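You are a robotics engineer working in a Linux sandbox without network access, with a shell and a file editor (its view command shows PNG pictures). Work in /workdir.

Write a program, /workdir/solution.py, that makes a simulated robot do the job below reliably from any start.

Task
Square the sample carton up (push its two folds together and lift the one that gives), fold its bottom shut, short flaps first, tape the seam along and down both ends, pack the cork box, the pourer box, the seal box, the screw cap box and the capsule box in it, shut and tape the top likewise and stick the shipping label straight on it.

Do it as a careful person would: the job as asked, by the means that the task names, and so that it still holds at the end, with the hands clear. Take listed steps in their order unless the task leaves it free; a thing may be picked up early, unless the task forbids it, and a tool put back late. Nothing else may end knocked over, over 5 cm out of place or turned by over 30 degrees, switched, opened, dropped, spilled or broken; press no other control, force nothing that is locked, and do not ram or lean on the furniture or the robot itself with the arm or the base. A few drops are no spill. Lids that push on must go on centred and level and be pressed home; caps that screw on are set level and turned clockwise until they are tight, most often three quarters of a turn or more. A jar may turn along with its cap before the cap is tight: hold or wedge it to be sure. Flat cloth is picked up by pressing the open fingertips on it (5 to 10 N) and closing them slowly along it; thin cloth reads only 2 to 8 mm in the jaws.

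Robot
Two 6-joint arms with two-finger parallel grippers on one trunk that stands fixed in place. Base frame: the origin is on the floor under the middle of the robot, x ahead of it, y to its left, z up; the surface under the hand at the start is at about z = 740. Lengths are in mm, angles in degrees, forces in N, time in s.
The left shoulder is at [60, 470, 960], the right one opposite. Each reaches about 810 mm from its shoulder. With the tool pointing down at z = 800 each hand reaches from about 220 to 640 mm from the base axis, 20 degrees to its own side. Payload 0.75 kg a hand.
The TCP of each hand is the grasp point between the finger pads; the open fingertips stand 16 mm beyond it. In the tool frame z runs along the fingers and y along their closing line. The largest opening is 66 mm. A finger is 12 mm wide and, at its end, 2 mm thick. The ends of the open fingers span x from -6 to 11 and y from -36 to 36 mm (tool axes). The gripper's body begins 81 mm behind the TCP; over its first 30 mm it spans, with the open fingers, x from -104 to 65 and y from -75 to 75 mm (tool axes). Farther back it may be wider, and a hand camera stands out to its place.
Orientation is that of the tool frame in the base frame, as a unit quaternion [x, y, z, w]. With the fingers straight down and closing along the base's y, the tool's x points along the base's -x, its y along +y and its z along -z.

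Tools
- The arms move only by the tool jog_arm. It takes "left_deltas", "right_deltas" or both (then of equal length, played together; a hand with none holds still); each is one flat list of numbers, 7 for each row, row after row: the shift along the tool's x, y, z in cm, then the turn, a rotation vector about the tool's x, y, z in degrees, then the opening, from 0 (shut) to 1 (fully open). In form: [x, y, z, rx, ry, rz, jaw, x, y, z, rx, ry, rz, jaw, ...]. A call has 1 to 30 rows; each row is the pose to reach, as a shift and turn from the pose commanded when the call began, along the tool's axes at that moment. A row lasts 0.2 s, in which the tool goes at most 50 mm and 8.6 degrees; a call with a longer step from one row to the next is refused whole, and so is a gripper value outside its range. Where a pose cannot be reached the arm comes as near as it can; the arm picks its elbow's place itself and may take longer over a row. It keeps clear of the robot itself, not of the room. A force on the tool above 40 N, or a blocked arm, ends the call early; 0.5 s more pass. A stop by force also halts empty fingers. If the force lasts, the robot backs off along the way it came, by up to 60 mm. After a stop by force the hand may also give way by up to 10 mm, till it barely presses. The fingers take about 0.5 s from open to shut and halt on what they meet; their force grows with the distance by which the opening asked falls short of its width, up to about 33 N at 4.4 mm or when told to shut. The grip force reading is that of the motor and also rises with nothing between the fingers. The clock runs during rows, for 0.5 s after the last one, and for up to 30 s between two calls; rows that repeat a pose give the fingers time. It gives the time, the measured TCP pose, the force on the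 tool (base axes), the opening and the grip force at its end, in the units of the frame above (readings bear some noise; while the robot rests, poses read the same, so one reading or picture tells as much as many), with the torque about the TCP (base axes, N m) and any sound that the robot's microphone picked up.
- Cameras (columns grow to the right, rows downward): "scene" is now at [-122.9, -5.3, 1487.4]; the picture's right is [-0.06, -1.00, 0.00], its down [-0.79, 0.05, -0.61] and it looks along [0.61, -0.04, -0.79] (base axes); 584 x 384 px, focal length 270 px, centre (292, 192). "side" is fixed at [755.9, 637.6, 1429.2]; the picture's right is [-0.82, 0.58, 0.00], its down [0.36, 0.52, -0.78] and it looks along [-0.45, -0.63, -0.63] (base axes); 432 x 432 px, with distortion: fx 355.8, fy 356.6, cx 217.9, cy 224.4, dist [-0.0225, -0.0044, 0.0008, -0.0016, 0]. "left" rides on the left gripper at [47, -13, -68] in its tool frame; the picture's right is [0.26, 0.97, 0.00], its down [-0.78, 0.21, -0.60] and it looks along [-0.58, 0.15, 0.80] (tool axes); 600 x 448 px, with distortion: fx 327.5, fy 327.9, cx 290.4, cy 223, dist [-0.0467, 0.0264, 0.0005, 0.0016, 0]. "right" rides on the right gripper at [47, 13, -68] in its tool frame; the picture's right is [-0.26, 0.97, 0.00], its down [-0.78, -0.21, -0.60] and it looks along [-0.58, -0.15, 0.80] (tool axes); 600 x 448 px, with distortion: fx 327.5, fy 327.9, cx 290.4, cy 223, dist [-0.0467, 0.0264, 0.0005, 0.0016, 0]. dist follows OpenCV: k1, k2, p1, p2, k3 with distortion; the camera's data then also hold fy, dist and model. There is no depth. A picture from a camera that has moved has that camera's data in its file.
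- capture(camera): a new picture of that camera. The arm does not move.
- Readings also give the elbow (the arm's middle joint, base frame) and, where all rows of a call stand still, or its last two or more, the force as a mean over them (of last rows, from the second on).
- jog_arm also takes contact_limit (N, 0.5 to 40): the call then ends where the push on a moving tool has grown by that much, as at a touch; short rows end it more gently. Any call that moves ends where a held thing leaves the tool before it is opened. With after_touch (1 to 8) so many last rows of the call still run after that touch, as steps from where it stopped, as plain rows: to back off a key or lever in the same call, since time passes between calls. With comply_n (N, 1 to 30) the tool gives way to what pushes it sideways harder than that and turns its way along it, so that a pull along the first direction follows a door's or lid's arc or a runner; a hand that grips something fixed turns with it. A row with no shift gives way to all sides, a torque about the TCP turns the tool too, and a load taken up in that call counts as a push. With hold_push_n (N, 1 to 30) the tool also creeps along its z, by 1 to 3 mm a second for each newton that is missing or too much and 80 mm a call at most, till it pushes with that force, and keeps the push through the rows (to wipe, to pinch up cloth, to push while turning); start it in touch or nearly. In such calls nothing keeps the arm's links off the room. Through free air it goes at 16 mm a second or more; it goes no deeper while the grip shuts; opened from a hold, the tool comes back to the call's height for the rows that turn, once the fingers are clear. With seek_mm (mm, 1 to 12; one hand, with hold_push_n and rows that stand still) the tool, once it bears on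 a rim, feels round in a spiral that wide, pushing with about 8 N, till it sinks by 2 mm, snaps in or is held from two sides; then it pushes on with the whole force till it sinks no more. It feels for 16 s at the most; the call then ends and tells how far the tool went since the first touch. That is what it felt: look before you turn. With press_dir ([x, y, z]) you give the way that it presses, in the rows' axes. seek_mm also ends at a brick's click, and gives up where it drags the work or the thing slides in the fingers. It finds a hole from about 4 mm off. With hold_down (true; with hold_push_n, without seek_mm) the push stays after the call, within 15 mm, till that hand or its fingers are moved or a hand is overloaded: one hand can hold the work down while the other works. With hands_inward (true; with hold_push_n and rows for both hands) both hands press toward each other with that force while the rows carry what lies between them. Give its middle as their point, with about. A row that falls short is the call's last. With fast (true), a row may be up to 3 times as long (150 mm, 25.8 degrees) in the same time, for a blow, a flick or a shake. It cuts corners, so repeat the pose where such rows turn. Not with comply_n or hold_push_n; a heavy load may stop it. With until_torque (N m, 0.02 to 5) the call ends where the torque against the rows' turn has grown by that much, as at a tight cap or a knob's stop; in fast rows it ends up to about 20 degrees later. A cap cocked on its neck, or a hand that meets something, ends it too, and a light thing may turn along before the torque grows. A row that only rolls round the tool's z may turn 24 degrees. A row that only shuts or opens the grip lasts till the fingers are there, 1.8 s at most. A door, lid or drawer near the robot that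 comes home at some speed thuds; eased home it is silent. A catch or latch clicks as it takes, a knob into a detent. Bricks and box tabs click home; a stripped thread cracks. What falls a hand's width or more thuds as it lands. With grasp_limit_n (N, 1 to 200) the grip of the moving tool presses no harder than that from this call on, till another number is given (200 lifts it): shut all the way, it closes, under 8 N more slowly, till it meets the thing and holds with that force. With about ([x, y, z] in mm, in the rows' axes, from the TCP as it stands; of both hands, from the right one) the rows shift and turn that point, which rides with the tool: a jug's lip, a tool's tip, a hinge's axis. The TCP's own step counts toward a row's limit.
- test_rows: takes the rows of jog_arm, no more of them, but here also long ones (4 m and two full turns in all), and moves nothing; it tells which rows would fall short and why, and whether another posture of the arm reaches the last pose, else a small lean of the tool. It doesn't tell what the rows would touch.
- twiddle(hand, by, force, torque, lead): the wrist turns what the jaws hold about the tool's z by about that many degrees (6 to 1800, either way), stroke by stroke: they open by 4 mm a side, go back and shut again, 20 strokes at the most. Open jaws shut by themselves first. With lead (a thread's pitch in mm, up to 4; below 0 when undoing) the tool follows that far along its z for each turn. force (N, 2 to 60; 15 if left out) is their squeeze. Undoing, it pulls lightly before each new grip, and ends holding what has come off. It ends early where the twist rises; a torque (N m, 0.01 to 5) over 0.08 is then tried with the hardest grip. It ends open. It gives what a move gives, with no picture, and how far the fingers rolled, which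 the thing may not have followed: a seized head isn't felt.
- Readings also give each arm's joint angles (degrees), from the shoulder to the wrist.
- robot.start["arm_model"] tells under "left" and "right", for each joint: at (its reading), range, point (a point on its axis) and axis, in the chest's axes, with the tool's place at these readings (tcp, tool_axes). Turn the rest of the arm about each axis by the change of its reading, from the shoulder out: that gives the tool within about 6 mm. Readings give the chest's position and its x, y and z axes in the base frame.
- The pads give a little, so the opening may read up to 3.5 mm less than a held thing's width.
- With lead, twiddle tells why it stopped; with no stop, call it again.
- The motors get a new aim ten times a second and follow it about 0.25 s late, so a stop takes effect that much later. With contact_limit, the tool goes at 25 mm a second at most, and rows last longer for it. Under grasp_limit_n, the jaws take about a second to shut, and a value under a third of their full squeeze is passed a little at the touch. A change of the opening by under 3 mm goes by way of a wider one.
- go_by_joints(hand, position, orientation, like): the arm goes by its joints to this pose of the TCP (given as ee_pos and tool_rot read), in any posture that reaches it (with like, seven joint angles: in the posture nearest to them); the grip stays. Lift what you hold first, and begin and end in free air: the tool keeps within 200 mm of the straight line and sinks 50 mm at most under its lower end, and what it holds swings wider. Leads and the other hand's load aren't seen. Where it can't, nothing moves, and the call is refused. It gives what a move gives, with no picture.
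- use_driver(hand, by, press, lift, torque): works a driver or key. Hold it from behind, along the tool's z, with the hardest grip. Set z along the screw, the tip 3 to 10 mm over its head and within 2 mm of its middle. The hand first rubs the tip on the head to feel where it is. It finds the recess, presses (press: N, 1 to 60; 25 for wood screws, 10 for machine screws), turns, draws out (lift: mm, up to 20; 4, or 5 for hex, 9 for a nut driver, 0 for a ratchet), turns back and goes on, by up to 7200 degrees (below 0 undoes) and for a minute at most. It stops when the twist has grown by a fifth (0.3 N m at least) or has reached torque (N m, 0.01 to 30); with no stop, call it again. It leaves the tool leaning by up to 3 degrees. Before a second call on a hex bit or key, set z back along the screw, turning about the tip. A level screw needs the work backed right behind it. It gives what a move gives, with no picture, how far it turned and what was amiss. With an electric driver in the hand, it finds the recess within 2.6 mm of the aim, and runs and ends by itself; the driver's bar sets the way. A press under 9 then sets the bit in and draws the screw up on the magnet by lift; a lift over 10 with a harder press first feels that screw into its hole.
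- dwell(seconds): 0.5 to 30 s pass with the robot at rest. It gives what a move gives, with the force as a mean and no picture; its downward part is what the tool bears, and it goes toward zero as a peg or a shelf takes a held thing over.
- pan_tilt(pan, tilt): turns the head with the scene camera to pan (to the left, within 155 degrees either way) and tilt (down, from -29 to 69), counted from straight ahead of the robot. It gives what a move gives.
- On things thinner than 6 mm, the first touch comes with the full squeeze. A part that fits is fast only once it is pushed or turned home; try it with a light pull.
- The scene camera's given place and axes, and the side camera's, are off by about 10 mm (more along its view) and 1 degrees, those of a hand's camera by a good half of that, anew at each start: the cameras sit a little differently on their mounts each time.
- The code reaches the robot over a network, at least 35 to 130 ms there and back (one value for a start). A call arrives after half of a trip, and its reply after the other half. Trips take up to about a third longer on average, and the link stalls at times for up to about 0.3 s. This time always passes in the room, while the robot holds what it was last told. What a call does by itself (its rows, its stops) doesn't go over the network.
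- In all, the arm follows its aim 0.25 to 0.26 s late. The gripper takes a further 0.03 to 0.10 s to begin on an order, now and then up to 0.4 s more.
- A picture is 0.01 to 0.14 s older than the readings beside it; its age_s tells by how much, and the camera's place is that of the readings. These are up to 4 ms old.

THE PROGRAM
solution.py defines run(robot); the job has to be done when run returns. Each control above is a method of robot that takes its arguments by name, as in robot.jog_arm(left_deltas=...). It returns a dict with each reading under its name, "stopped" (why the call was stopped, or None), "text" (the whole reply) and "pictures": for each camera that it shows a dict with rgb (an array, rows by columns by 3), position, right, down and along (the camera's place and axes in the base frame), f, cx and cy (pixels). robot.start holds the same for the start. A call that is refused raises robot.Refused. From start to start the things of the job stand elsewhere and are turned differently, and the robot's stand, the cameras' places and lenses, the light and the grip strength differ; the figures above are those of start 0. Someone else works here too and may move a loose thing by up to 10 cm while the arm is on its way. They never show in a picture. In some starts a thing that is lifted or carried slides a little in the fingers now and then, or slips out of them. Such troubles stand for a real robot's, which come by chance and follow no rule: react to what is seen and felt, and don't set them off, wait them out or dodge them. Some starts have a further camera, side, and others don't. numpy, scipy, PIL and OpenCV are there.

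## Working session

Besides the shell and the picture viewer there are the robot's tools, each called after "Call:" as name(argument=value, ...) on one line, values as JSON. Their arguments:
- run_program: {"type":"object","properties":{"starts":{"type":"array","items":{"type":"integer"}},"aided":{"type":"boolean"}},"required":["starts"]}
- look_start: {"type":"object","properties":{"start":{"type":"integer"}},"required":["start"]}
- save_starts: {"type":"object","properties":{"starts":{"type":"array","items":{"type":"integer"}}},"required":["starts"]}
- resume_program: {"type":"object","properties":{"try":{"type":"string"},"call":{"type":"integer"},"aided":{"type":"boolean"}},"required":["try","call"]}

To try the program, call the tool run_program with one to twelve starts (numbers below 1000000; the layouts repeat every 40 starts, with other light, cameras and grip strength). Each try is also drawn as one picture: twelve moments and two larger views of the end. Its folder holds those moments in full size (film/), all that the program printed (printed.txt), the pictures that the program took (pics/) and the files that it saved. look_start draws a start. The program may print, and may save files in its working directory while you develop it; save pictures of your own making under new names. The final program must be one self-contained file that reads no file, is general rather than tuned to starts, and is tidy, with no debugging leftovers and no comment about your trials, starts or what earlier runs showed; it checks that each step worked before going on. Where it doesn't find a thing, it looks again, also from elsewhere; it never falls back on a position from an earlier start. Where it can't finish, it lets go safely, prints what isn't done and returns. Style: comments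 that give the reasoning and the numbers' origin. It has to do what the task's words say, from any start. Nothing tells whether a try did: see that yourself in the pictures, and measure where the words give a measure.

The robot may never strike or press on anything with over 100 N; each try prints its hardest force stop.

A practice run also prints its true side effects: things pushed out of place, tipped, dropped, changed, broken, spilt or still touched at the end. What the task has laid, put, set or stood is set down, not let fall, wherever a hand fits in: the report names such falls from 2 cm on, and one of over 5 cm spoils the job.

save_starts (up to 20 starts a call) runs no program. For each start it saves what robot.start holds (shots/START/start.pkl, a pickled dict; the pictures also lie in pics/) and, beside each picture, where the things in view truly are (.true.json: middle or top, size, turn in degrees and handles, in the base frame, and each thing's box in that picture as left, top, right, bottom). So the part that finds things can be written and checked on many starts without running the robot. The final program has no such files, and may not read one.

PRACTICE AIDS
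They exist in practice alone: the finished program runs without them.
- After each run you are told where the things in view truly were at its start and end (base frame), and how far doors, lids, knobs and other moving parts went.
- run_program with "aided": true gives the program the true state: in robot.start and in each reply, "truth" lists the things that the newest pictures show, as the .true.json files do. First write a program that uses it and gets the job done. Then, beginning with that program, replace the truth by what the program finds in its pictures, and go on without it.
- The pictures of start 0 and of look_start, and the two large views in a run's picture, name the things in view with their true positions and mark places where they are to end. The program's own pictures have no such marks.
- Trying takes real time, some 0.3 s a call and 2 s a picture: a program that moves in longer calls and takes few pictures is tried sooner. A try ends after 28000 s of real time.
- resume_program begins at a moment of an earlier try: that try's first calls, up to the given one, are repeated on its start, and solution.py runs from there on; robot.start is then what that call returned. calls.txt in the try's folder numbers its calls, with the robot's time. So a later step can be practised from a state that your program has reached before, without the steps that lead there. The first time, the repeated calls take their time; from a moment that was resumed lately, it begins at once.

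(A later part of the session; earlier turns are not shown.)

Call:
run_program(starts=[230,231,232,233,234,235,236,237,238,239,262,240])

```text
start 230: the program ran to its end; ended at 1273 s after 693 calls; force stops 0; side effects: none; picture: runs/111_start230/film.png
truly, at the start (base frame, mm): sample carton middle [345.0, -165.0, 742.0], turned -90.0 degrees; cork box middle [204.0, 140.0, 759.0], turned -89.0 degrees; sample carton inside top [300.0, -165.0, 828.0], turned -90.0 degrees; pourer box middle [320.0, 50.0, 760.0], turned -93.0 degrees; seal box middle [396.0, 2.0, 757.0], turned -111.0 degrees; screw cap box middle [325.0, 245.0, 758.0], turned -2.0 degrees; capsule box middle [409.0, 156.0, 760.0], turned 58.0 degrees; shipping label middle [505.0, 60.0, 815.0], turned -90.0 degrees; red tape gun middle [374.0, -606.0, 769.0], turned 10.0 degrees; sample carton back top flap middle [439.0, -335.0, 752.0], turned to 0.0 degrees (shut 90.0, open 0.0); sample carton back wall middle [345.0, -335.0, 752.0], turned to 178.0 degrees (shut 90.0, open 0.0); sample carton back bottom flap middle [251.0, -335.0, 752.0], turned to 0.0 degrees (shut 90.0, open 0.0); sample carton left bottom flap middle [255.0, -130.0, 749.0], turned to 0.0 degrees (shut 90.0, open 0.0); sample carton left wall middle [345.0, -130.0, 749.0], turned to 2.0 degrees (shut 90.0, open 0.0); label feeder middle [531.0, 60.0, 777.0], turned -90.0 degrees; sample carton front bottom flap middle [251.0, -165.0, 742.0], turned to 0.0 degrees (shut 90.0, open 0.0)
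truly, at the end (base frame, mm): sample carton middle [441.0, -139.0, 792.0], turned -50.0 degrees; cork box middle [410.0, -236.0, 766.0], turned 130.0 degrees; sample carton inside top [375.0, -195.0, 748.0], turned -50.0 degrees; pourer box middle [418.0, -246.0, 805.0], turned 131.0 degrees; seal box middle [377.0, -127.0, 764.0], turned 131.0 degrees; screw cap box middle [317.0, -175.0, 765.0], turned -50.0 degrees; capsule box middle [322.0, -167.0, 803.0], turned 131.0 degrees; shipping label middle [404.0, -168.0, 845.0], turned -139.0 degrees; red tape gun middle [383.0, -608.0, 769.0], turned 18.0 degrees; clamp disc middle [275.0, 765.0, 750.0], turned -90.0 degrees
truly, parts that move: sample carton back top flap turns from 90 (shut) to 0 (open) degrees: 0 at the start, -1.8 to 90.3 on the way, 89.8 at the end; sample carton back wall turns from 90 (shut) to 0 (open) degrees: 178 at the start, 52.7 to 178 on the way, 90.1 at the end; sample carton back bottom flap turns from 90 (shut) to 0 (open) degrees: 0 at the start, -1 to 90.3 on the way, 90 at the end; sample carton left bottom flap turns from 90 (shut) to 0 (open) degrees: 0 at the start, 0 to 96.8 on the way, 89.7 at the end; sample carton left wall turns from 90 (shut) to 0 (open) degrees: 2 at the start, 2 to 127.3 on the way, 89.9 at the end; sample carton front bottom flap turns from 90 (shut) to 0 (open) degrees: 0 at the start, -0.3 to 90.3 on the way, 90 at the end; sample carton front top flap turns from 90 (shut) to 0 (open) degrees: 0 at the start, 0 to 90.3 on the way, 90.2 at the end; sample carton left top flap turns from 90 (shut) to 0 (open) degrees: 0 at the start, -0.2 to 99.8 on the way, 90 at the end
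The carton is packed, taped and labelled.

start 231: the program ran to its end; ended at 1125 s after 613 calls; force stops 0; side effects: none; picture: runs/111_start231/film.png
truly, at the start (base frame, mm): sample carton middle [411.0, -211.0, 742.0], turned -74.0 degrees; cork box middle [332.0, 141.0, 759.0], turned -12.0 degrees; sample carton inside top [368.0, -223.0, 828.0], turned -74.0 degrees; pourer box middle [426.0, 67.0, 760.0], turned -88.0 degrees; seal box middle [507.0, 75.0, 757.0], turned -82.0 degrees; screw cap box middle [469.0, 251.0, 758.0], turned 173.0 degrees; capsule box middle [339.0, -18.0, 760.0], turned -50.0 degrees; shipping label middle [611.0, 138.0, 815.0], turned -96.0 degrees; sample carton left wall middle [401.0, -177.0, 749.0], turned to 2.0 degrees (shut 90.0, open 0.0); sample carton front bottom flap middle [320.0, -237.0, 742.0], turned to 0.0 degrees (shut 90.0, open 0.0); sample carton left bottom flap middle [314.0, -202.0, 749.0], turned to 0.0 degrees (shut 90.0, open 0.0); sample carton back wall middle [458.0, -374.0, 752.0], turned to 178.0 degrees (shut 90.0, open 0.0); sample carton front top flap middle [501.0, -185.0, 742.0], turned to 0.0 degrees (shut 90.0, open 0.0); sample carton left top flap middle [487.0, -152.0, 749.0], turned to 0.0 degrees (shut 90.0, open 0.0); sample carton back bottom flap middle [367.0, -400.0, 752.0], turned to 0.0 degrees (shut 90.0, open 0.0); sample carton back top flap middle [548.0, -348.0, 752.0], turned to 0.0 degrees (shut 90.0, open 0.0)
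truly, at the end (base frame, mm): sample carton middle [465.0, -134.0, 792.0], turned -48.0 degrees; cork box middle [436.0, -231.0, 766.0], turned -47.0 degrees; sample carton inside top [400.0, -192.0, 748.0], turned -48.0 degrees; pourer box middle [447.0, -241.0, 805.0], turned -45.0 degrees; seal box middle [398.0, -121.0, 764.0], turned -46.0 degrees; screw cap box middle [347.0, -174.0, 765.0], turned -47.0 degrees; capsule box middle [351.0, -171.0, 803.0], turned -48.0 degrees; shipping label middle [437.0, -158.0, 845.0], turned -137.0 degrees; clamp disc middle [375.0, 765.0, 750.0], turned -90.0 degrees
truly, parts that move: sample carton left wall turns from 90 (shut) to 0 (open) degrees: 2 at the start, 2 to 129.5 on the way, 89.8 at the end; sample carton front bottom flap turns from 90 (shut) to 0 (open) degrees: 0 at the start, 0 to 90.3 on the way, 90 at the end; sample carton left bottom flap turns from 90 (shut) to 0 (open) degrees: 0 at the start, 0 to 102.8 on the way, 89.7 at the end; sample carton back wall turns from 90 (shut) to 0 (open) degrees: 178 at the start, 50.5 to 178 on the way, 90.2 at the end; sample carton front top flap turns from 90 (shut) to 0 (open) degrees: 0 at the start, 0 to 90.3 on the way, 90.2 at the end; sample carton left top flap turns from 90 (shut) to 0 (open) degrees: 0 at the start, 0 to 99.7 on the way, 89.9 at the end; sample carton back bottom flap turns from 90 (shut) to 0 (open) degrees: 0 at the start, 0 to 90.3 on the way, 90 at the end; sample carton back top flap turns from 90 (shut) to 0 (open) degrees: 0 at the start, -2.1 to 90.3 on the way, 89.8 at the end
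The carton is packed, taped and labelled.

start 232: the program ran to its end; ended at 1216 s after 666 calls; force stops 1, the hardest at 40 N; side effects: none; picture: runs/111_start232/film.png
truly, at the start (base frame, mm): cork box middle [321.0, -7.0, 759.0], turned -71.0 degrees; sample carton inside top [474.0, -128.0, 828.0], turned -118.0 degrees; pourer box middle [509.0, 139.0, 760.0], turned -33.0 degrees; seal box middle [500.0, 40.0, 757.0], turned -88.0 degrees; screw cap box middle [375.0, 138.0, 758.0], turned 120.0 degrees; capsule box middle [492.0, 247.0, 760.0], turned 30.0 degrees; shipping label middle [625.0, 62.0, 815.0], turned -85.0 degrees; sample carton left bottom flap middle [451.0, -75.0, 749.0], turned to 0.0 degrees (shut 90.0, open 0.0); sample carton back bottom flap middle [350.0, -254.0, 752.0], turned to 0.0 degrees (shut 90.0, open 0.0); sample carton front bottom flap middle [431.0, -104.0, 742.0], turned to 0.0 degrees (shut 90.0, open 0.0); sample carton right bottom flap middle [337.0, -286.0, 745.0], turned to -0.0 degrees (shut 90.0, open 0.0); sample carton back wall middle [433.0, -298.0, 752.0], turned to 178.0 degrees (shut 90.0, open 0.0); sample carton right wall middle [416.0, -329.0, 745.0], turned to 2.0 degrees (shut 90.0, open 0.0); sample carton left wall middle [530.0, -118.0, 749.0], turned to 2.0 degrees (shut 90.0, open 0.0); label feeder middle [651.0, 64.0, 777.0], turned -85.0 degrees; sample carton back top flap middle [515.0, -343.0, 752.0], turned to 0.0 degrees (shut 90.0, open 0.0)
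truly, at the end (base frame, mm): sample carton middle [466.0, -141.0, 792.0], turned -49.0 degrees; cork box middle [441.0, -235.0, 766.0], turned 130.0 degrees; sample carton inside top [400.0, -198.0, 748.0], turned -49.0 degrees; pourer box middle [447.0, -246.0, 805.0], turned -52.0 degrees; seal box middle [402.0, -121.0, 764.0], turned -50.0 degrees; screw cap box middle [345.0, -171.0, 765.0], turned -49.0 degrees; capsule box middle [350.0, -170.0, 803.0], turned -49.0 degrees; shipping label middle [435.0, -169.0, 845.0], turned -139.0 degrees; clamp disc middle [375.0, 765.0, 750.0], turned -90.0 degrees
truly, parts that move: sample carton left bottom flap turns from 90 (shut) to 0 (open) degrees: 0 at the start, 0 to 103.1 on the way, 89.7 at the end; sample carton back bottom flap turns from 90 (shut) to 0 (open) degrees: 0 at the start, -1.2 to 90.3 on the way, 90 at the end; sample carton front bottom flap turns from 90 (shut) to 0 (open) degrees: 0 at the start, -0.7 to 90.3 on the way, 90 at the end; sample carton right bottom flap turns from 90 (shut) to 0 (open) degrees: -0 at the start, -0 to 99.9 on the way, 89.7 at the end; sample carton back wall turns from 90 (shut) to 0 (open) degrees: 178 at the start, 51 to 178 on the way, 90.4 at the end; sample carton right wall turns from 90 (shut) to 0 (open) degrees: 2 at the start, 2 to 129 on the way, 89.6 at the end; sample carton left wall turns from 90 (shut) to 0 (open) degrees: 2 at the start, 2 to 129 on the way, 89.6 at the end; sample carton back top flap turns from 90 (shut) to 0 (open) degrees: 0 at the start, -1.5 to 90.3 on the way, 89.8 at the end
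Trying again, as the folds does not give.
Folding again, as the right hand cannot reach [ 423. -388.  901.].
The carton is packed, taped and labelled.

start 233: the program ran to its end; ended at 1116 s after 605 calls; force stops 0; side effects: none; picture: runs/111_start233/film.png
truly, at the start (base frame, mm): sample carton middle [495.0, -115.0, 742.0], turned -90.0 degrees; cork box middle [401.0, 281.0, 759.0], turned 8.0 degrees; sample carton inside top [450.0, -115.0, 828.0], turned -90.0 degrees; pourer box middle [470.0, 100.0, 760.0], turned -93.0 degrees; seal box middle [550.0, 90.0, 757.0], turned -88.0 degrees; screw cap box middle [393.0, 157.0, 758.0], turned 102.0 degrees; capsule box middle [517.0, 284.0, 760.0], turned 155.0 degrees; shipping label middle [655.0, 110.0, 815.0], turned -90.0 degrees; sample carton left bottom flap middle [405.0, -80.0, 749.0], turned to 0.0 degrees (shut 90.0, open 0.0); sample carton front bottom flap middle [401.0, -115.0, 742.0], turned to 0.0 degrees (shut 90.0, open 0.0); sample carton left wall middle [495.0, -80.0, 749.0], turned to 2.0 degrees (shut 90.0, open 0.0); sample carton back bottom flap middle [401.0, -285.0, 752.0], turned to 0.0 degrees (shut 90.0, open 0.0); sample carton right bottom flap middle [405.0, -320.0, 745.0], turned to -0.0 degrees (shut 90.0, open 0.0); sample carton left top flap middle [585.0, -80.0, 749.0], turned to 0.0 degrees (shut 90.0, open 0.0); sample carton back wall middle [495.0, -285.0, 752.0], turned to 178.0 degrees (shut 90.0, open 0.0); sample carton front top flap middle [589.0, -115.0, 742.0], turned to 0.0 degrees (shut 90.0, open 0.0)
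truly, at the end (base frame, mm): sample carton middle [484.0, -154.0, 792.0], turned -52.0 degrees; cork box middle [449.0, -252.0, 766.0], turned -52.0 degrees; sample carton inside top [415.0, -207.0, 748.0], turned -52.0 degrees; pourer box middle [454.0, -256.0, 805.0], turned 128.0 degrees; seal box middle [427.0, -138.0, 764.0], turned 128.0 degrees; screw cap box middle [365.0, -186.0, 765.0], turned 128.0 degrees; capsule box middle [360.0, -181.0, 803.0], turned 128.0 degrees; shipping label middle [451.0, -175.0, 845.0], turned -143.0 degrees
truly, parts that move: sample carton left bottom flap turns from 90 (shut) to 0 (open) degrees: 0 at the start, 0 to 97.9 on the way, 89.7 at the end; sample carton front bottom flap turns from 90 (shut) to 0 (open) degrees: 0 at the start, 0 to 90.3 on the way, 90 at the end; sample carton left wall turns from 90 (shut) to 0 (open) degrees: 2 at the start, 2 to 129.4 on the way, 89.5 at the end; sample carton back bottom flap turns from 90 (shut) to 0 (open) degrees: 0 at the start, 0 to 90.3 on the way, 90 at the end; sample carton right bottom flap turns from 90 (shut) to 0 (open) degrees: -0 at the start, -0 to 105.9 on the way, 89.7 at the end; sample carton left top flap turns from 90 (shut) to 0 (open) degrees: 0 at the start, 0 to 99.8 on the way, 90 at the end; sample carton back wall turns from 90 (shut) to 0 (open) degrees: 178 at the start, 50.6 to 178 on the way, 90.5 at the end; sample carton front top flap turns from 90 (shut) to 0 (open) degrees: 0 at the start, -0.1 to 90.3 on the way, 90.3 at the end
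The carton is packed, taped and labelled.

start 234: the program ran to its end; ended at 1211 s after 643 calls; force stops 0; side effects: none; picture: runs/111_start234/film.png
truly, at the start (base frame, mm): sample carton middle [404.0, -85.0, 742.0], turned -91.0 degrees; cork box middle [337.0, 163.0, 759.0], turned 108.0 degrees; sample carton inside top [359.0, -84.0, 828.0], turned -91.0 degrees; pourer box middle [479.0, 183.0, 760.0], turned -2.0 degrees; seal box middle [428.0, 385.0, 757.0], turned 33.0 degrees; screw cap box middle [352.0, 260.0, 758.0], turned -7.0 degrees; capsule box middle [550.0, 351.0, 760.0], turned -65.0 degrees; shipping label middle [648.0, 143.0, 815.0], turned -79.0 degrees; sample carton left bottom flap middle [315.0, -48.0, 749.0], turned to 0.0 degrees (shut 90.0, open 0.0); sample carton left wall middle [404.0, -49.0, 749.0], turned to 2.0 degrees (shut 90.0, open 0.0); sample carton front bottom flap middle [310.0, -83.0, 742.0], turned to 0.0 degrees (shut 90.0, open 0.0); sample carton left top flap middle [494.0, -51.0, 749.0], turned to 0.0 degrees (shut 90.0, open 0.0); sample carton front top flap middle [498.0, -86.0, 742.0], turned to 0.0 degrees (shut 90.0, open 0.0); sample carton back bottom flap middle [307.0, -253.0, 752.0], turned to 0.0 degrees (shut 90.0, open 0.0); sample carton back wall middle [401.0, -254.0, 752.0], turned to 178.0 degrees (shut 90.0, open 0.0); sample carton right bottom flap middle [310.0, -288.0, 745.0], turned to -0.0 degrees (shut 90.0, open 0.0)
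truly, at the end (base frame, mm): cork box middle [435.0, -231.0, 766.0], turned -50.0 degrees; sample carton inside top [396.0, -180.0, 748.0], turned -50.0 degrees; pourer box middle [433.0, -232.0, 805.0], turned -50.0 degrees; seal box middle [402.0, -107.0, 764.0], turned -50.0 degrees; screw cap box middle [340.0, -160.0, 765.0], turned 130.0 degrees; capsule box middle [348.0, -160.0, 803.0], turned 131.0 degrees; shipping label middle [418.0, -151.0, 845.0], turned -140.0 degrees
truly, parts that move: sample carton left bottom flap turns from 90 (shut) to 0 (open) degrees: 0 at the start, 0 to 94.1 on the way, 89.7 at the end; sample carton left wall turns from 90 (shut) to 0 (open) degrees: 2 at the start, 2 to 126.1 on the way, 89.4 at the end; sample carton front bottom flap turns from 90 (shut) to 0 (open) degrees: 0 at the start, -0.1 to 90.3 on the way, 90 at the end; sample carton left top flap turns from 90 (shut) to 0 (open) degrees: 0 at the start, -0.5 to 99.7 on the way, 89.9 at the end; sample carton front top flap turns from 90 (shut) to 0 (open) degrees: 0 at the start, 0 to 90.3 on the way, 90.2 at the end; sample carton back bottom flap turns from 90 (shut) to 0 (open) degrees: 0 at the start, -0.2 to 90.3 on the way, 90 at the end; sample carton back wall turns from 90 (shut) to 0 (open) degrees: 178 at the start, 53.9 to 178 on the way, 90.6 at the end; sample carton right bottom flap turns from 90 (shut) to 0 (open) degrees: -0 at the start, -0 to 93 on the way, 89.7 at the end
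Trying again, as the tape gun's roller is caught.
The carton is packed, taped and labelled.

start 235: the program ran to its end; ended at 1119 s after 591 calls; force stops 0; side effects: none; picture: runs/111_start235/film.png
truly, at the start (base frame, mm): sample carton middle [496.0, -176.0, 742.0], turned -82.0 degrees; cork box middle [309.0, -8.0, 759.0], turned -89.0 degrees; sample carton inside top [452.0, -182.0, 828.0], turned -82.0 degrees; pourer box middle [416.0, 99.0, 760.0], turned -76.0 degrees; seal box middle [330.0, 107.0, 757.0], turned -115.0 degrees; screw cap box middle [414.0, 245.0, 758.0], turned -17.0 degrees; capsule box middle [556.0, 250.0, 760.0], turned 59.0 degrees; shipping label middle [566.0, 75.0, 815.0], turned -80.0 degrees; label feeder middle [592.0, 79.0, 777.0], turned -80.0 degrees; sample carton left bottom flap middle [402.0, -154.0, 749.0], turned to 0.0 degrees (shut 90.0, open 0.0); sample carton front bottom flap middle [403.0, -189.0, 742.0], turned to 0.0 degrees (shut 90.0, open 0.0); sample carton left wall middle [491.0, -141.0, 749.0], turned to 2.0 degrees (shut 90.0, open 0.0); sample carton back bottom flap middle [426.0, -357.0, 752.0], turned to 0.0 degrees (shut 90.0, open 0.0); sample carton right bottom flap middle [435.0, -392.0, 745.0], turned to -0.0 degrees (shut 90.0, open 0.0); sample carton back wall middle [519.0, -345.0, 752.0], turned to 178.0 degrees (shut 90.0, open 0.0); sample carton left top flap middle [580.0, -129.0, 749.0], turned to 0.0 degrees (shut 90.0, open 0.0)
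truly, at the end (base frame, mm): sample carton middle [439.0, -140.0, 792.0], turned -47.0 degrees; cork box middle [419.0, -246.0, 766.0], turned 132.0 degrees; sample carton inside top [376.0, -199.0, 748.0], turned -47.0 degrees; pourer box middle [422.0, -251.0, 805.0], turned 133.0 degrees; seal box middle [377.0, -132.0, 764.0], turned 131.0 degrees; screw cap box middle [320.0, -181.0, 765.0], turned 134.0 degrees; capsule box middle [327.0, -180.0, 803.0], turned -47.0 degrees; shipping label middle [409.0, -170.0, 845.0], turned -137.0 degrees
truly, parts that move: sample carton left bottom flap turns from 90 (shut) to 0 (open) degrees: 0 at the start, 0 to 100.4 on the way, 89.7 at the end; sample carton front bottom flap turns from 90 (shut) to 0 (open) degrees: 0 at the start, -0.2 to 90.3 on the way, 90 at the end; sample carton left wall turns from 90 (shut) to 0 (open) degrees: 2 at the start, 2 to 126.4 on the way, 87.7 at the end; sample carton back bottom flap turns from 90 (shut) to 0 (open) degrees: 0 at the start, -0.2 to 90.3 on the way, 90 at the end; sample carton right bottom flap turns from 90 (shut) to 0 (open) degrees: -0 at the start, -0 to 100.8 on the way, 89.7 at the end; sample carton back wall turns from 90 (shut) to 0 (open) degrees: 178 at the start, 53.6 to 178 on the way, 92.3 at the end; sample carton left top flap turns from 90 (shut) to 0 (open) degrees: 0 at the start, 0 to 99.9 on the way, 90 at the end; sample carton right wall turns from 90 (shut) to 0 (open) degrees: 2 at the start, 2 to 126.4 on the way, 87.7 at the end
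The carton is packed, taped and labelled.

start 236: the program ran to its end; ended at 1106 s after 573 calls; force stops 1, the hardest at 40 N; side effects: none; picture: runs/111_start236/film.png
truly, at the start (base frame, mm): sample carton middle [456.0, -103.0, 742.0], turned -66.0 degrees; cork box middle [465.0, 355.0, 759.0], turned 1.0 degrees; sample carton inside top [415.0, -121.0, 828.0], turned -66.0 degrees; pourer box middle [426.0, 128.0, 760.0], turned -93.0 degrees; seal box middle [503.0, 126.0, 757.0], turned -72.0 degrees; screw cap box middle [339.0, 162.0, 758.0], turned 121.0 degrees; capsule box middle [452.0, 257.0, 760.0], turned -67.0 degrees; shipping label middle [633.0, 132.0, 815.0], turned -64.0 degrees; sample carton left bottom flap middle [360.0, -107.0, 749.0], turned to 0.0 degrees (shut 90.0, open 0.0); sample carton front bottom flap middle [370.0, -140.0, 742.0], turned to 0.0 degrees (shut 90.0, open 0.0); sample carton left wall middle [442.0, -71.0, 749.0], turned to 2.0 degrees (shut 90.0, open 0.0); sample carton back bottom flap middle [438.0, -296.0, 752.0], turned to 0.0 degrees (shut 90.0, open 0.0); sample carton left top flap middle [524.0, -34.0, 749.0], turned to 0.0 degrees (shut 90.0, open 0.0); label feeder middle [656.0, 144.0, 777.0], turned -64.0 degrees; sample carton back wall middle [524.0, -258.0, 752.0], turned to 178.0 degrees (shut 90.0, open 0.0); sample carton front top flap middle [542.0, -65.0, 742.0], turned to 0.0 degrees (shut 90.0, open 0.0)
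truly, at the end (base frame, mm): sample carton middle [444.0, -139.0, 792.0], turned -47.0 degrees; cork box middle [426.0, -241.0, 766.0], turned 134.0 degrees; sample carton inside top [380.0, -198.0, 748.0], turned -47.0 degrees; pourer box middle [429.0, -247.0, 805.0], turned 133.0 degrees; seal box middle [373.0, -125.0, 764.0], turned 135.0 degrees; screw cap box middle [322.0, -177.0, 765.0], turned 134.0 degrees; capsule box middle [331.0, -178.0, 803.0], turned 133.0 degrees; shipping label middle [419.0, -168.0, 845.0], turned -136.0 degrees
truly, parts that move: sample carton left bottom flap turns from 90 (shut) to 0 (open) degrees: 0 at the start, 0 to 102.1 on the way, 89.7 at the end; sample carton front bottom flap turns from 90 (shut) to 0 (open) degrees: 0 at the start, 0 to 90.3 on the way, 90 at the end; sample carton left wall turns from 90 (shut) to 0 (open) degrees: 2 at the start, 2 to 129 on the way, 89.8 at the end; sample carton back bottom flap turns from 90 (shut) to 0 (open) degrees: 0 at the start, 0 to 90.3 on the way, 90 at the end; sample carton left top flap turns from 90 (shut) to 0 (open) degrees: 0 at the start, -2.1 to 99.7 on the way, 90 at the end; sample carton back wall turns from 90 (shut) to 0 (open) degrees: 178 at the start, 51 to 178 on the way, 90.2 at the end; sample carton front top flap turns from 90 (shut) to 0 (open) degrees: 0 at the start, -0.7 to 90.3 on the way, 90.3 at the end; sample carton back top flap turns from 90 (shut) to 0 (open) degrees: 0 at the start, 0 to 90.3 on the way, 89.7 at the end
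The carton is packed, taped and labelled.

start 237: the program ran to its end; ended at 1154 s after 611 calls; force stops 0; side effects: none; picture: runs/111_start237/film.png
truly, at the start (base frame, mm): sample carton middle [348.0, -17.0, 742.0], turned -60.0 degrees; cork box middle [295.0, 203.0, 759.0], turned -94.0 degrees; sample carton inside top [309.0, -39.0, 828.0], turned -60.0 degrees; pourer box middle [370.0, 200.0, 760.0], turned -93.0 degrees; seal box middle [446.0, 255.0, 757.0], turned -70.0 degrees; screw cap box middle [310.0, 340.0, 758.0], turned 44.0 degrees; capsule box middle [457.0, 355.0, 760.0], turned 16.0 degrees; shipping label middle [586.0, 258.0, 815.0], turned -89.0 degrees; sample carton left wall middle [330.0, 13.0, 749.0], turned to 2.0 degrees (shut 90.0, open 0.0); sample carton left bottom flap middle [252.0, -31.0, 749.0], turned to 0.0 degrees (shut 90.0, open 0.0); sample carton front bottom flap middle [266.0, -64.0, 742.0], turned to 0.0 degrees (shut 90.0, open 0.0); sample carton left top flap middle [408.0, 57.0, 749.0], turned to 0.0 degrees (shut 90.0, open 0.0); sample carton front top flap middle [429.0, 29.0, 742.0], turned to 0.0 degrees (shut 90.0, open 0.0); sample carton back wall middle [431.0, -165.0, 752.0], turned to 178.0 degrees (shut 90.0, open 0.0); sample carton back bottom flap middle [350.0, -212.0, 752.0], turned to 0.0 degrees (shut 90.0, open 0.0); sample carton back top flap middle [513.0, -119.0, 752.0], turned to 0.0 degrees (shut 90.0, open 0.0)
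truly, at the end (base frame, mm): sample carton middle [429.0, -166.0, 792.0], turned -54.0 degrees; cork box middle [390.0, -261.0, 766.0], turned -56.0 degrees; sample carton inside top [359.0, -217.0, 748.0], turned -54.0 degrees; pourer box middle [394.0, -267.0, 805.0], turned -56.0 degrees; seal box middle [364.0, -139.0, 764.0], turned 128.0 degrees; screw cap box middle [308.0, -191.0, 765.0], turned -53.0 degrees; capsule box middle [311.0, -190.0, 803.0], turned -53.0 degrees; shipping label middle [396.0, -189.0, 845.0], turned -143.0 degrees
truly, parts that move: sample carton left wall turns from 90 (shut) to 0 (open) degrees: 2 at the start, 2 to 129 on the way, 89.6 at the end; sample carton left bottom flap turns from 90 (shut) to 0 (open) degrees: 0 at the start, 0 to 110.5 on the way, 89.7 at the end; sample carton front bottom flap turns from 90 (shut) to 0 (open) degrees: 0 at the start, 0 to 90.3 on the way, 90 at the end; sample carton left top flap turns from 90 (shut) to 0 (open) degrees: 0 at the start, 0 to 100 on the way, 90 at the end; sample carton front top flap turns from 90 (shut) to 0 (open) degrees: 0 at the start, -1 to 90.3 on the way, 90.3 at the end; sample carton back wall turns from 90 (shut) to 0 (open) degrees: 178 at the start, 51 to 178 on the way, 90.4 at the end; sample carton back bottom flap turns from 90 (shut) to 0 (open) degrees: 0 at the start, 0 to 90.3 on the way, 90 at the end; sample carton back top flap turns from 90 (shut) to 0 (open) degrees: 0 at the start, -2.4 to 90.3 on the way, 89.7 at the end
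Trying again, as the gun does not give.
The carton is packed, taped and labelled.

start 238: the program ran to its end; ended at 392 s after 192 calls; force stops 0; side effects: none; picture: runs/111_start238/film.png
truly, at the start (base frame, mm): sample carton middle [445.0, -165.0, 742.0], turned -90.0 degrees; cork box middle [319.0, 45.0, 759.0], turned -118.0 degrees; sample carton inside top [400.0, -165.0, 828.0], turned -90.0 degrees; pourer box middle [420.0, 50.0, 760.0], turned -93.0 degrees; seal box middle [511.0, -3.0, 757.0], turned 23.0 degrees; screw cap box middle [340.0, 197.0, 758.0], turned 104.0 degrees; capsule box middle [542.0, 197.0, 760.0], turned -106.0 degrees; shipping label middle [605.0, 60.0, 815.0], turned -90.0 degrees; sample carton left bottom flap middle [355.0, -130.0, 749.0], turned to 0.0 degrees (shut 90.0, open 0.0); sample carton front bottom flap middle [351.0, -165.0, 742.0], turned to 0.0 degrees (shut 90.0, open 0.0); sample carton left wall middle [445.0, -130.0, 749.0], turned to 2.0 degrees (shut 90.0, open 0.0); sample carton back bottom flap middle [351.0, -335.0, 752.0], turned to 0.0 degrees (shut 90.0, open 0.0); sample carton back wall middle [445.0, -335.0, 752.0], turned to 178.0 degrees (shut 90.0, open 0.0); sample carton left top flap middle [535.0, -130.0, 749.0], turned to 0.0 degrees (shut 90.0, open 0.0); label feeder middle [631.0, 60.0, 777.0], turned -90.0 degrees; sample carton right bottom flap middle [355.0, -370.0, 745.0], turned to -0.0 degrees (shut 90.0, open 0.0)
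truly, at the end (base frame, mm): cork box middle [519.0, 336.0, 759.0], turned -150.0 degrees; sample carton inside top [400.0, -165.0, 828.0], turned -90.0 degrees; pourer box middle [300.0, 336.0, 760.0], turned -91.0 degrees; seal box middle [511.0, 1.0, 762.0], turned 17.0 degrees; screw cap box middle [401.0, 356.0, 758.0], turned 0.0 degrees; capsule box middle [542.0, 197.0, 760.0], turned -106.0 degrees; shipping label middle [605.0, 60.0, 815.0], turned -90.0 degrees; red tape gun middle [474.0, -606.0, 769.0], turned 10.0 degrees; clamp disc middle [375.0, 765.0, 750.0], turned -90.0 degrees
truly, parts that move: sample carton left bottom flap turns from 90 (shut) to 0 (open) degrees: 0 at the start, 0 to 0 on the way, 0 at the end; sample carton front bottom flap turns from 90 (shut) to 0 (open) degrees: 0 at the start, 0 to 0 on the way, 0 at the end; sample carton left wall turns from 90 (shut) to 0 (open) degrees: 2 at the start, 2 to 2 on the way, 2 at the end; sample carton back bottom flap turns from 90 (shut) to 0 (open) degrees: 0 at the start, 0 to 0 on the way, 0 at the end; sample carton back wall turns from 90 (shut) to 0 (open) degrees: 178 at the start, 178 to 178 on the way, 178 at the end; sample carton left top flap turns from 90 (shut) to 0 (open) degrees: 0 at the start, 0 to 0 on the way, 0 at the end; sample carton right bottom flap turns from 90 (shut) to 0 (open) degrees: -0 at the start, -0 to -0 on the way, -0 at the end; sample carton front top flap turns from 90 (shut) to 0 (open) degrees: 0 at the start, 0 to 0 on the way, 0 at the end
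Trying again, as the seal box is not in the jaws.
Trying again, as the seal box is not in the jaws.
Trying again, as the seal box is not in the jaws.
Trying again, as the seal box is not in the jaws.
Stopped, as the seal box is not in the jaws. Not done: square the carton up, fold its bottom shut, tape the bottom, turn the carton over, pack the boxes, shut the top, tape the top, stick the label on.

start 239: the program ran to its end; ended at 1258 s after 651 calls; force stops 0; side effects: none; picture: runs/111_start239/film.png
truly, at the start (base frame, mm): sample carton middle [362.0, -155.0, 742.0], turned -82.0 degrees; cork box middle [319.0, 49.0, 759.0], turned -93.0 degrees; sample carton inside top [318.0, -161.0, 828.0], turned -82.0 degrees; pourer box middle [423.0, 102.0, 760.0], turned -62.0 degrees; seal box middle [616.0, -163.0, 757.0], turned 46.0 degrees; screw cap box middle [447.0, 297.0, 758.0], turned 15.0 degrees; capsule box middle [327.0, 270.0, 760.0], turned -111.0 degrees; shipping label middle [627.0, 93.0, 815.0], turned -128.0 degrees; sample carton left wall middle [358.0, -120.0, 749.0], turned to 2.0 degrees (shut 90.0, open 0.0); sample carton left top flap middle [447.0, -108.0, 749.0], turned to 0.0 degrees (shut 90.0, open 0.0); sample carton left bottom flap middle [268.0, -133.0, 749.0], turned to 0.0 degrees (shut 90.0, open 0.0); sample carton front top flap middle [455.0, -142.0, 742.0], turned to 0.0 degrees (shut 90.0, open 0.0); sample carton front bottom flap middle [269.0, -168.0, 742.0], turned to 0.0 degrees (shut 90.0, open 0.0); sample carton back wall middle [386.0, -323.0, 752.0], turned to 178.0 degrees (shut 90.0, open 0.0); sample carton back top flap middle [479.0, -310.0, 752.0], turned to 0.0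 degrees (shut 90.0, open 0.0); sample carton back bottom flap middle [293.0, -336.0, 752.0], turned to 0.0 degrees (shut 90.0, open 0.0)
truly, at the end (base frame, mm): cork box middle [414.0, -236.0, 766.0], turned -49.0 degrees; pourer box middle [420.0, -239.0, 805.0], turned -52.0 degrees; seal box middle [394.0, -116.0, 764.0], turned -49.0 degrees; screw cap box middle [329.0, -167.0, 765.0], turned -51.0 degrees; capsule box middle [333.0, -170.0, 803.0], turned 128.0 degrees; shipping label middle [412.0, -167.0, 845.0], turned -141.0 degrees; clamp disc middle [375.0, 765.0, 750.0], turned -90.0 degrees
truly, parts that move: sample carton left wall turns from 90 (shut) to 0 (open) degrees: 2 at the start, 2 to 129.8 on the way, 89.9 at the end; sample carton left top flap turns from 90 (shut) to 0 (open) degrees: 0 at the start, 0 to 99.8 on the way, 89.9 at the end; sample carton left bottom flap turns from 90 (shut) to 0 (open) degrees: 0 at the start, 0 to 102.7 on the way, 89.7 at the end; sample carton front top flap turns from 90 (shut) to 0 (open) degrees: 0 at the start, -0.6 to 90.3 on the way, 90.2 at the end; sample carton front bottom flap turns from 90 (shut) to 0 (open) degrees: 0 at the start, 0 to 90.3 on the way, 90 at the end; sample carton back wall turns from 90 (shut) to 0 (open) degrees: 178 at the start, 50.2 to 178 on the way, 90.1 at the end; sample carton back top flap turns from 90 (shut) to 0 (open) degrees: 0 at the start, -1.8 to 90.3 on the way, 89.7 at the end; sample carton back bottom flap turns from 90 (shut) to 0 (open) degrees: 0 at the start, 0 to 90.3 on the way, 90 at the end
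The carton is packed, taped and labelled.

start 262: the program ran to its end; ended at 933 s after 548 calls; force stops 0; side effects: none; picture: runs/111_start262/film.png
truly, at the start (base frame, mm): sample carton middle [494.0, -156.0, 742.0], turned -85.0 degrees; cork box middle [380.0, 78.0, 759.0], turned 98.0 degrees; sample carton inside top [450.0, -160.0, 828.0], turned -85.0 degrees; pourer box middle [449.0, 311.0, 760.0], turned 148.0 degrees; seal box middle [546.0, 113.0, 757.0], turned -178.0 degrees; screw cap box middle [423.0, 198.0, 758.0], turned -174.0 degrees; capsule box middle [638.0, 231.0, 760.0], turned 51.0 degrees; shipping label middle [660.0, 101.0, 815.0], turned -93.0 degrees; sample carton left bottom flap middle [401.0, -129.0, 749.0], turned to 0.0 degrees (shut 90.0, open 0.0); sample carton front bottom flap middle [401.0, -164.0, 742.0], turned to 0.0 degrees (shut 90.0, open 0.0); sample carton left wall middle [491.0, -121.0, 749.0], turned to 2.0 degrees (shut 90.0, open 0.0); sample carton back bottom flap middle [416.0, -333.0, 752.0], turned to 0.0 degrees (shut 90.0, open 0.0); sample carton left top flap middle [581.0, -113.0, 749.0], turned to 0.0 degrees (shut 90.0, open 0.0); sample carton front top flap middle [588.0, -147.0, 742.0], turned to 0.0 degrees (shut 90.0, open 0.0); sample carton back wall middle [509.0, -325.0, 752.0], turned to 178.0 degrees (shut 90.0, open 0.0); sample carton right bottom flap middle [423.0, -368.0, 745.0], turned to -0.0 degrees (shut 90.0, open 0.0)
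truly, at the end (base frame, mm): sample carton middle [332.0, -245.0, 876.0], turned -50.0 degrees; cork box middle [522.0, 385.0, 759.0], turned 30.0 degrees; sample carton inside top [398.0, -188.0, 921.0], turned -50.0 degrees; pourer box middle [449.0, 311.0, 760.0], turned 148.0 degrees; seal box middle [546.0, 113.0, 757.0], turned -178.0 degrees; screw cap box middle [362.0, 401.0, 758.0], turned 179.0 degrees; capsule box middle [338.0, 302.0, 760.0], turned 90.0 degrees; shipping label middle [660.0, 101.0, 815.0], turned -93.0 degrees
truly, parts that move: sample carton left bottom flap turns from 90 (shut) to 0 (open) degrees: 0 at the start, 0 to 109.7 on the way, 87.8 at the end; sample carton front bottom flap turns from 90 (shut) to 0 (open) degrees: 0 at the start, 0 to 90.3 on the way, 52.4 at the end; sample carton left wall turns from 90 (shut) to 0 (open) degrees: 2 at the start, 2 to 128.6 on the way, 89.5 at the end; sample carton back bottom flap turns from 90 (shut) to 0 (open) degrees: 0 at the start, -0.8 to 90.3 on the way, 52.4 at the end; sample carton left top flap turns from 90 (shut) to 0 (open) degrees: 0 at the start, 0 to 0 on the way, 0 at the end; sample carton front top flap turns from 90 (shut) to 0 (open) degrees: 0 at the start, -0.3 to 1.9 on the way, 0.8 at the end; sample carton back wall turns from 90 (shut) to 0 (open) degrees: 178 at the start, 51.4 to 178 on the way, 90.5 at the end; sample carton right bottom flap turns from 90 (shut) to 0 (open) degrees: -0 at the start, -0 to 104.9 on the way, 87.8 at the end
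Trying again, as the tape gun is not in the jaws.
Trying again, as the gun handle is nowhere to be seen.
Going on, although the gun handle is nowhere to be seen.
Trying again, as the tape gun does not lie ready.
Trying again, as the gun handle is nowhere to be seen.
Going on, although the gun handle is nowhere to be seen.
Trying again, as the tape gun does not lie ready.
Trying again, as the gun handle is nowhere to be seen.
Going on, although the gun handle is nowhere to be seen.
Trying again, as the tape gun does not lie ready.
Trying again, as the gun handle is nowhere to be seen.
Going on, although the gun handle is nowhere to be seen.
Stopped, as the tape gun does not lie ready. Not done: tape the bottom, turn the carton over, pack the boxes, shut the top, tape the top, stick the label on.

start 240: the program ran to its end; ended at 1030 s after 565 calls; force stops 0; side effects: none; picture: runs/111_start240/film.png
truly, at the start (base frame, mm): sample carton middle [426.0, -107.0, 742.0], turned -108.0 degrees; cork box middle [229.0, 158.0, 759.0], turned 21.0 degrees; sample carton inside top [383.0, -93.0, 828.0], turned -108.0 degrees; pourer box middle [383.0, 354.0, 760.0], turned -151.0 degrees; seal box middle [417.0, 112.0, 757.0], turned 176.0 degrees; screw cap box middle [248.0, 298.0, 758.0], turned -143.0 degrees; capsule box middle [383.0, 199.0, 760.0], turned -72.0 degrees; shipping label middle [536.0, 148.0, 815.0], turned -63.0 degrees; red tape gun middle [417.0, -508.0, 769.0], turned 29.0 degrees; label feeder middle [559.0, 160.0, 777.0], turned -63.0 degrees; sample carton right top flap middle [449.0, -329.0, 745.0], turned to -0.0 degrees (shut 90.0, open 0.0); sample carton right wall middle [363.0, -302.0, 745.0],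 turned to 2.0 degrees (shut 90.0, open 0.0); sample carton back top flap middle [463.0, -297.0, 752.0], turned to 0.0 degrees (shut 90.0, open 0.0); sample carton back wall middle [374.0, -269.0, 752.0], turned to 178.0 degrees (shut 90.0, open 0.0); sample carton right bottom flap middle [278.0, -275.0, 745.0], turned to -0.0 degrees (shut 90.0, open 0.0); sample carton back bottom flap middle [285.0, -240.0, 752.0], turned to 0.0 degrees (shut 90.0, open 0.0)
truly, at the end (base frame, mm): cork box middle [426.0, -247.0, 766.0], turned 123.0 degrees; pourer box middle [424.0, -251.0, 805.0], turned 123.0 degrees; seal box middle [396.0, -130.0, 764.0], turned -54.0 degrees; screw cap box middle [335.0, -172.0, 765.0], turned -59.0 degrees; capsule box middle [343.0, -175.0, 803.0], turned 122.0 degrees; shipping label middle [421.0, -170.0, 845.0], turned -144.0 degrees; red tape gun middle [431.0, -500.0, 769.0], turned 28.0 degrees
truly, parts that move: sample carton right top flap turns from 90 (shut) to 0 (open) degrees: -0 at the start, -0 to 97.5 on the way, 89.9 at the end; sample carton right wall turns from 90 (shut) to 0 (open) degrees: 2 at the start, 2 to 126.8 on the way, 90 at the end; sample carton back top flap turns from 90 (shut) to 0 (open) degrees: 0 at the start, -1.3 to 90.3 on the way, 89.8 at the end; sample carton back wall turns from 90 (shut) to 0 (open) degrees: 178 at the start, 53.2 to 178 on the way, 90 at the end; sample carton right bottom flap turns from 90 (shut) to 0 (open) degrees: -0 at the start, -0 to 98.5 on the way, 89.7 at the end; sample carton back bottom flap turns from 90 (shut) to 0 (open) degrees: 0 at the start, -0.8 to 90.3 on the way, 90 at the end; sample carton left bottom flap turns from 90 (shut) to 0 (open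) degrees: 0 at the start, 0 to 91.4 on the way, 89.7 at the end; sample carton left wall turns from 90 (shut) to 0 (open) degrees: 2 at the start, 2 to 126.8 on the way, 90 at the end
The carton is packed, taped and labelled.
```

```bash
cd /workdir; ls runs/111_start238 runs/111_start262; cat runs/111_start238/printed.txt | tail -30; cat runs/111_start262/printed.txt | tail -30; ls runs/111_start238/pics | wc -l; ls runs/111_start262/pics | tail -50; wc -l src/*.py
```

```text
runs/111_start238:
calls.txt
film
film.png
pics
printed.txt
solution.py

runs/111_start262:
calls.txt
film
film.png
pics
printed.txt
solution.py
Trying again, as the seal box is not in the jaws.
Trying again, as the seal box is not in the jaws.
Trying again, as the seal box is not in the jaws.
Trying again, as the seal box is not in the jaws.
Stopped, as the seal box is not in the jaws. Not done: square the carton up, fold its bottom shut, tape the bottom, turn the carton over, pack the boxes, shut the top, tape the top, stick the label on.
Trying again, as the tape gun is not in the jaws.
Trying again, as the gun handle is nowhere to be seen.
Going on, although the gun handle is nowhere to be seen.
Trying again, as the tape gun does not lie ready.
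Trying again, as the gun handle is nowhere to be seen.
Going on, although the gun handle is nowhere to be seen.
Trying again, as the tape gun does not lie ready.
Trying again, as the gun handle is nowhere to be seen.
Going on, although the gun handle is nowhere to be seen.
Trying again, as the tape gun does not lie ready.
Trying again, as the gun handle is nowhere to be seen.
Going on, although the gun handle is nowhere to be seen.
Stopped, as the tape gun does not lie ready. Not done: tape the bottom, turn the carton over, pack the boxes, shut the top, tape the top, stick the label on.
148
517_scene.json
517_scene.png
522_scene.json
522_scene.png
523_scene.json
523_scene.png
525_right.json
525_right.png
526_scene.json
526_scene.png
528_right.json
528_right.png
529_scene.json
529_scene.png
531_right.json
531_right.png
532_scene.json
532_scene.png
534_right.json
534_right.png
535_scene.json
535_scene.png
537_right.json
537_right.png
538_scene.json
538_scene.png
540_right.json
540_right.png
541_scene.json
541_scene.png
553_scene.json
553_scene.png
554_left.json
554_left.png
555_right.json
555_right.png
560_scene.json
560_scene.png
561_left.json
561_left.png
562_right.json
562_right.png
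567_scene.json
567_scene.png
568_left.json
568_left.png
571_right.json
571_right.png
572_scene.json
572_scene.png
   174 src/arms.py
   109 src/body.py
   125 src/carry.py
   210 src/flaps.py
   309 src/handle.py
   257 src/job.py
   137 src/kin.py
    84 src/label.py
   260 src/look.py
   247 src/pack.py
   153 src/plan.py
    69 src/shapes.py
   221 src/sight.py
   238 src/square.py
  2593 total
```

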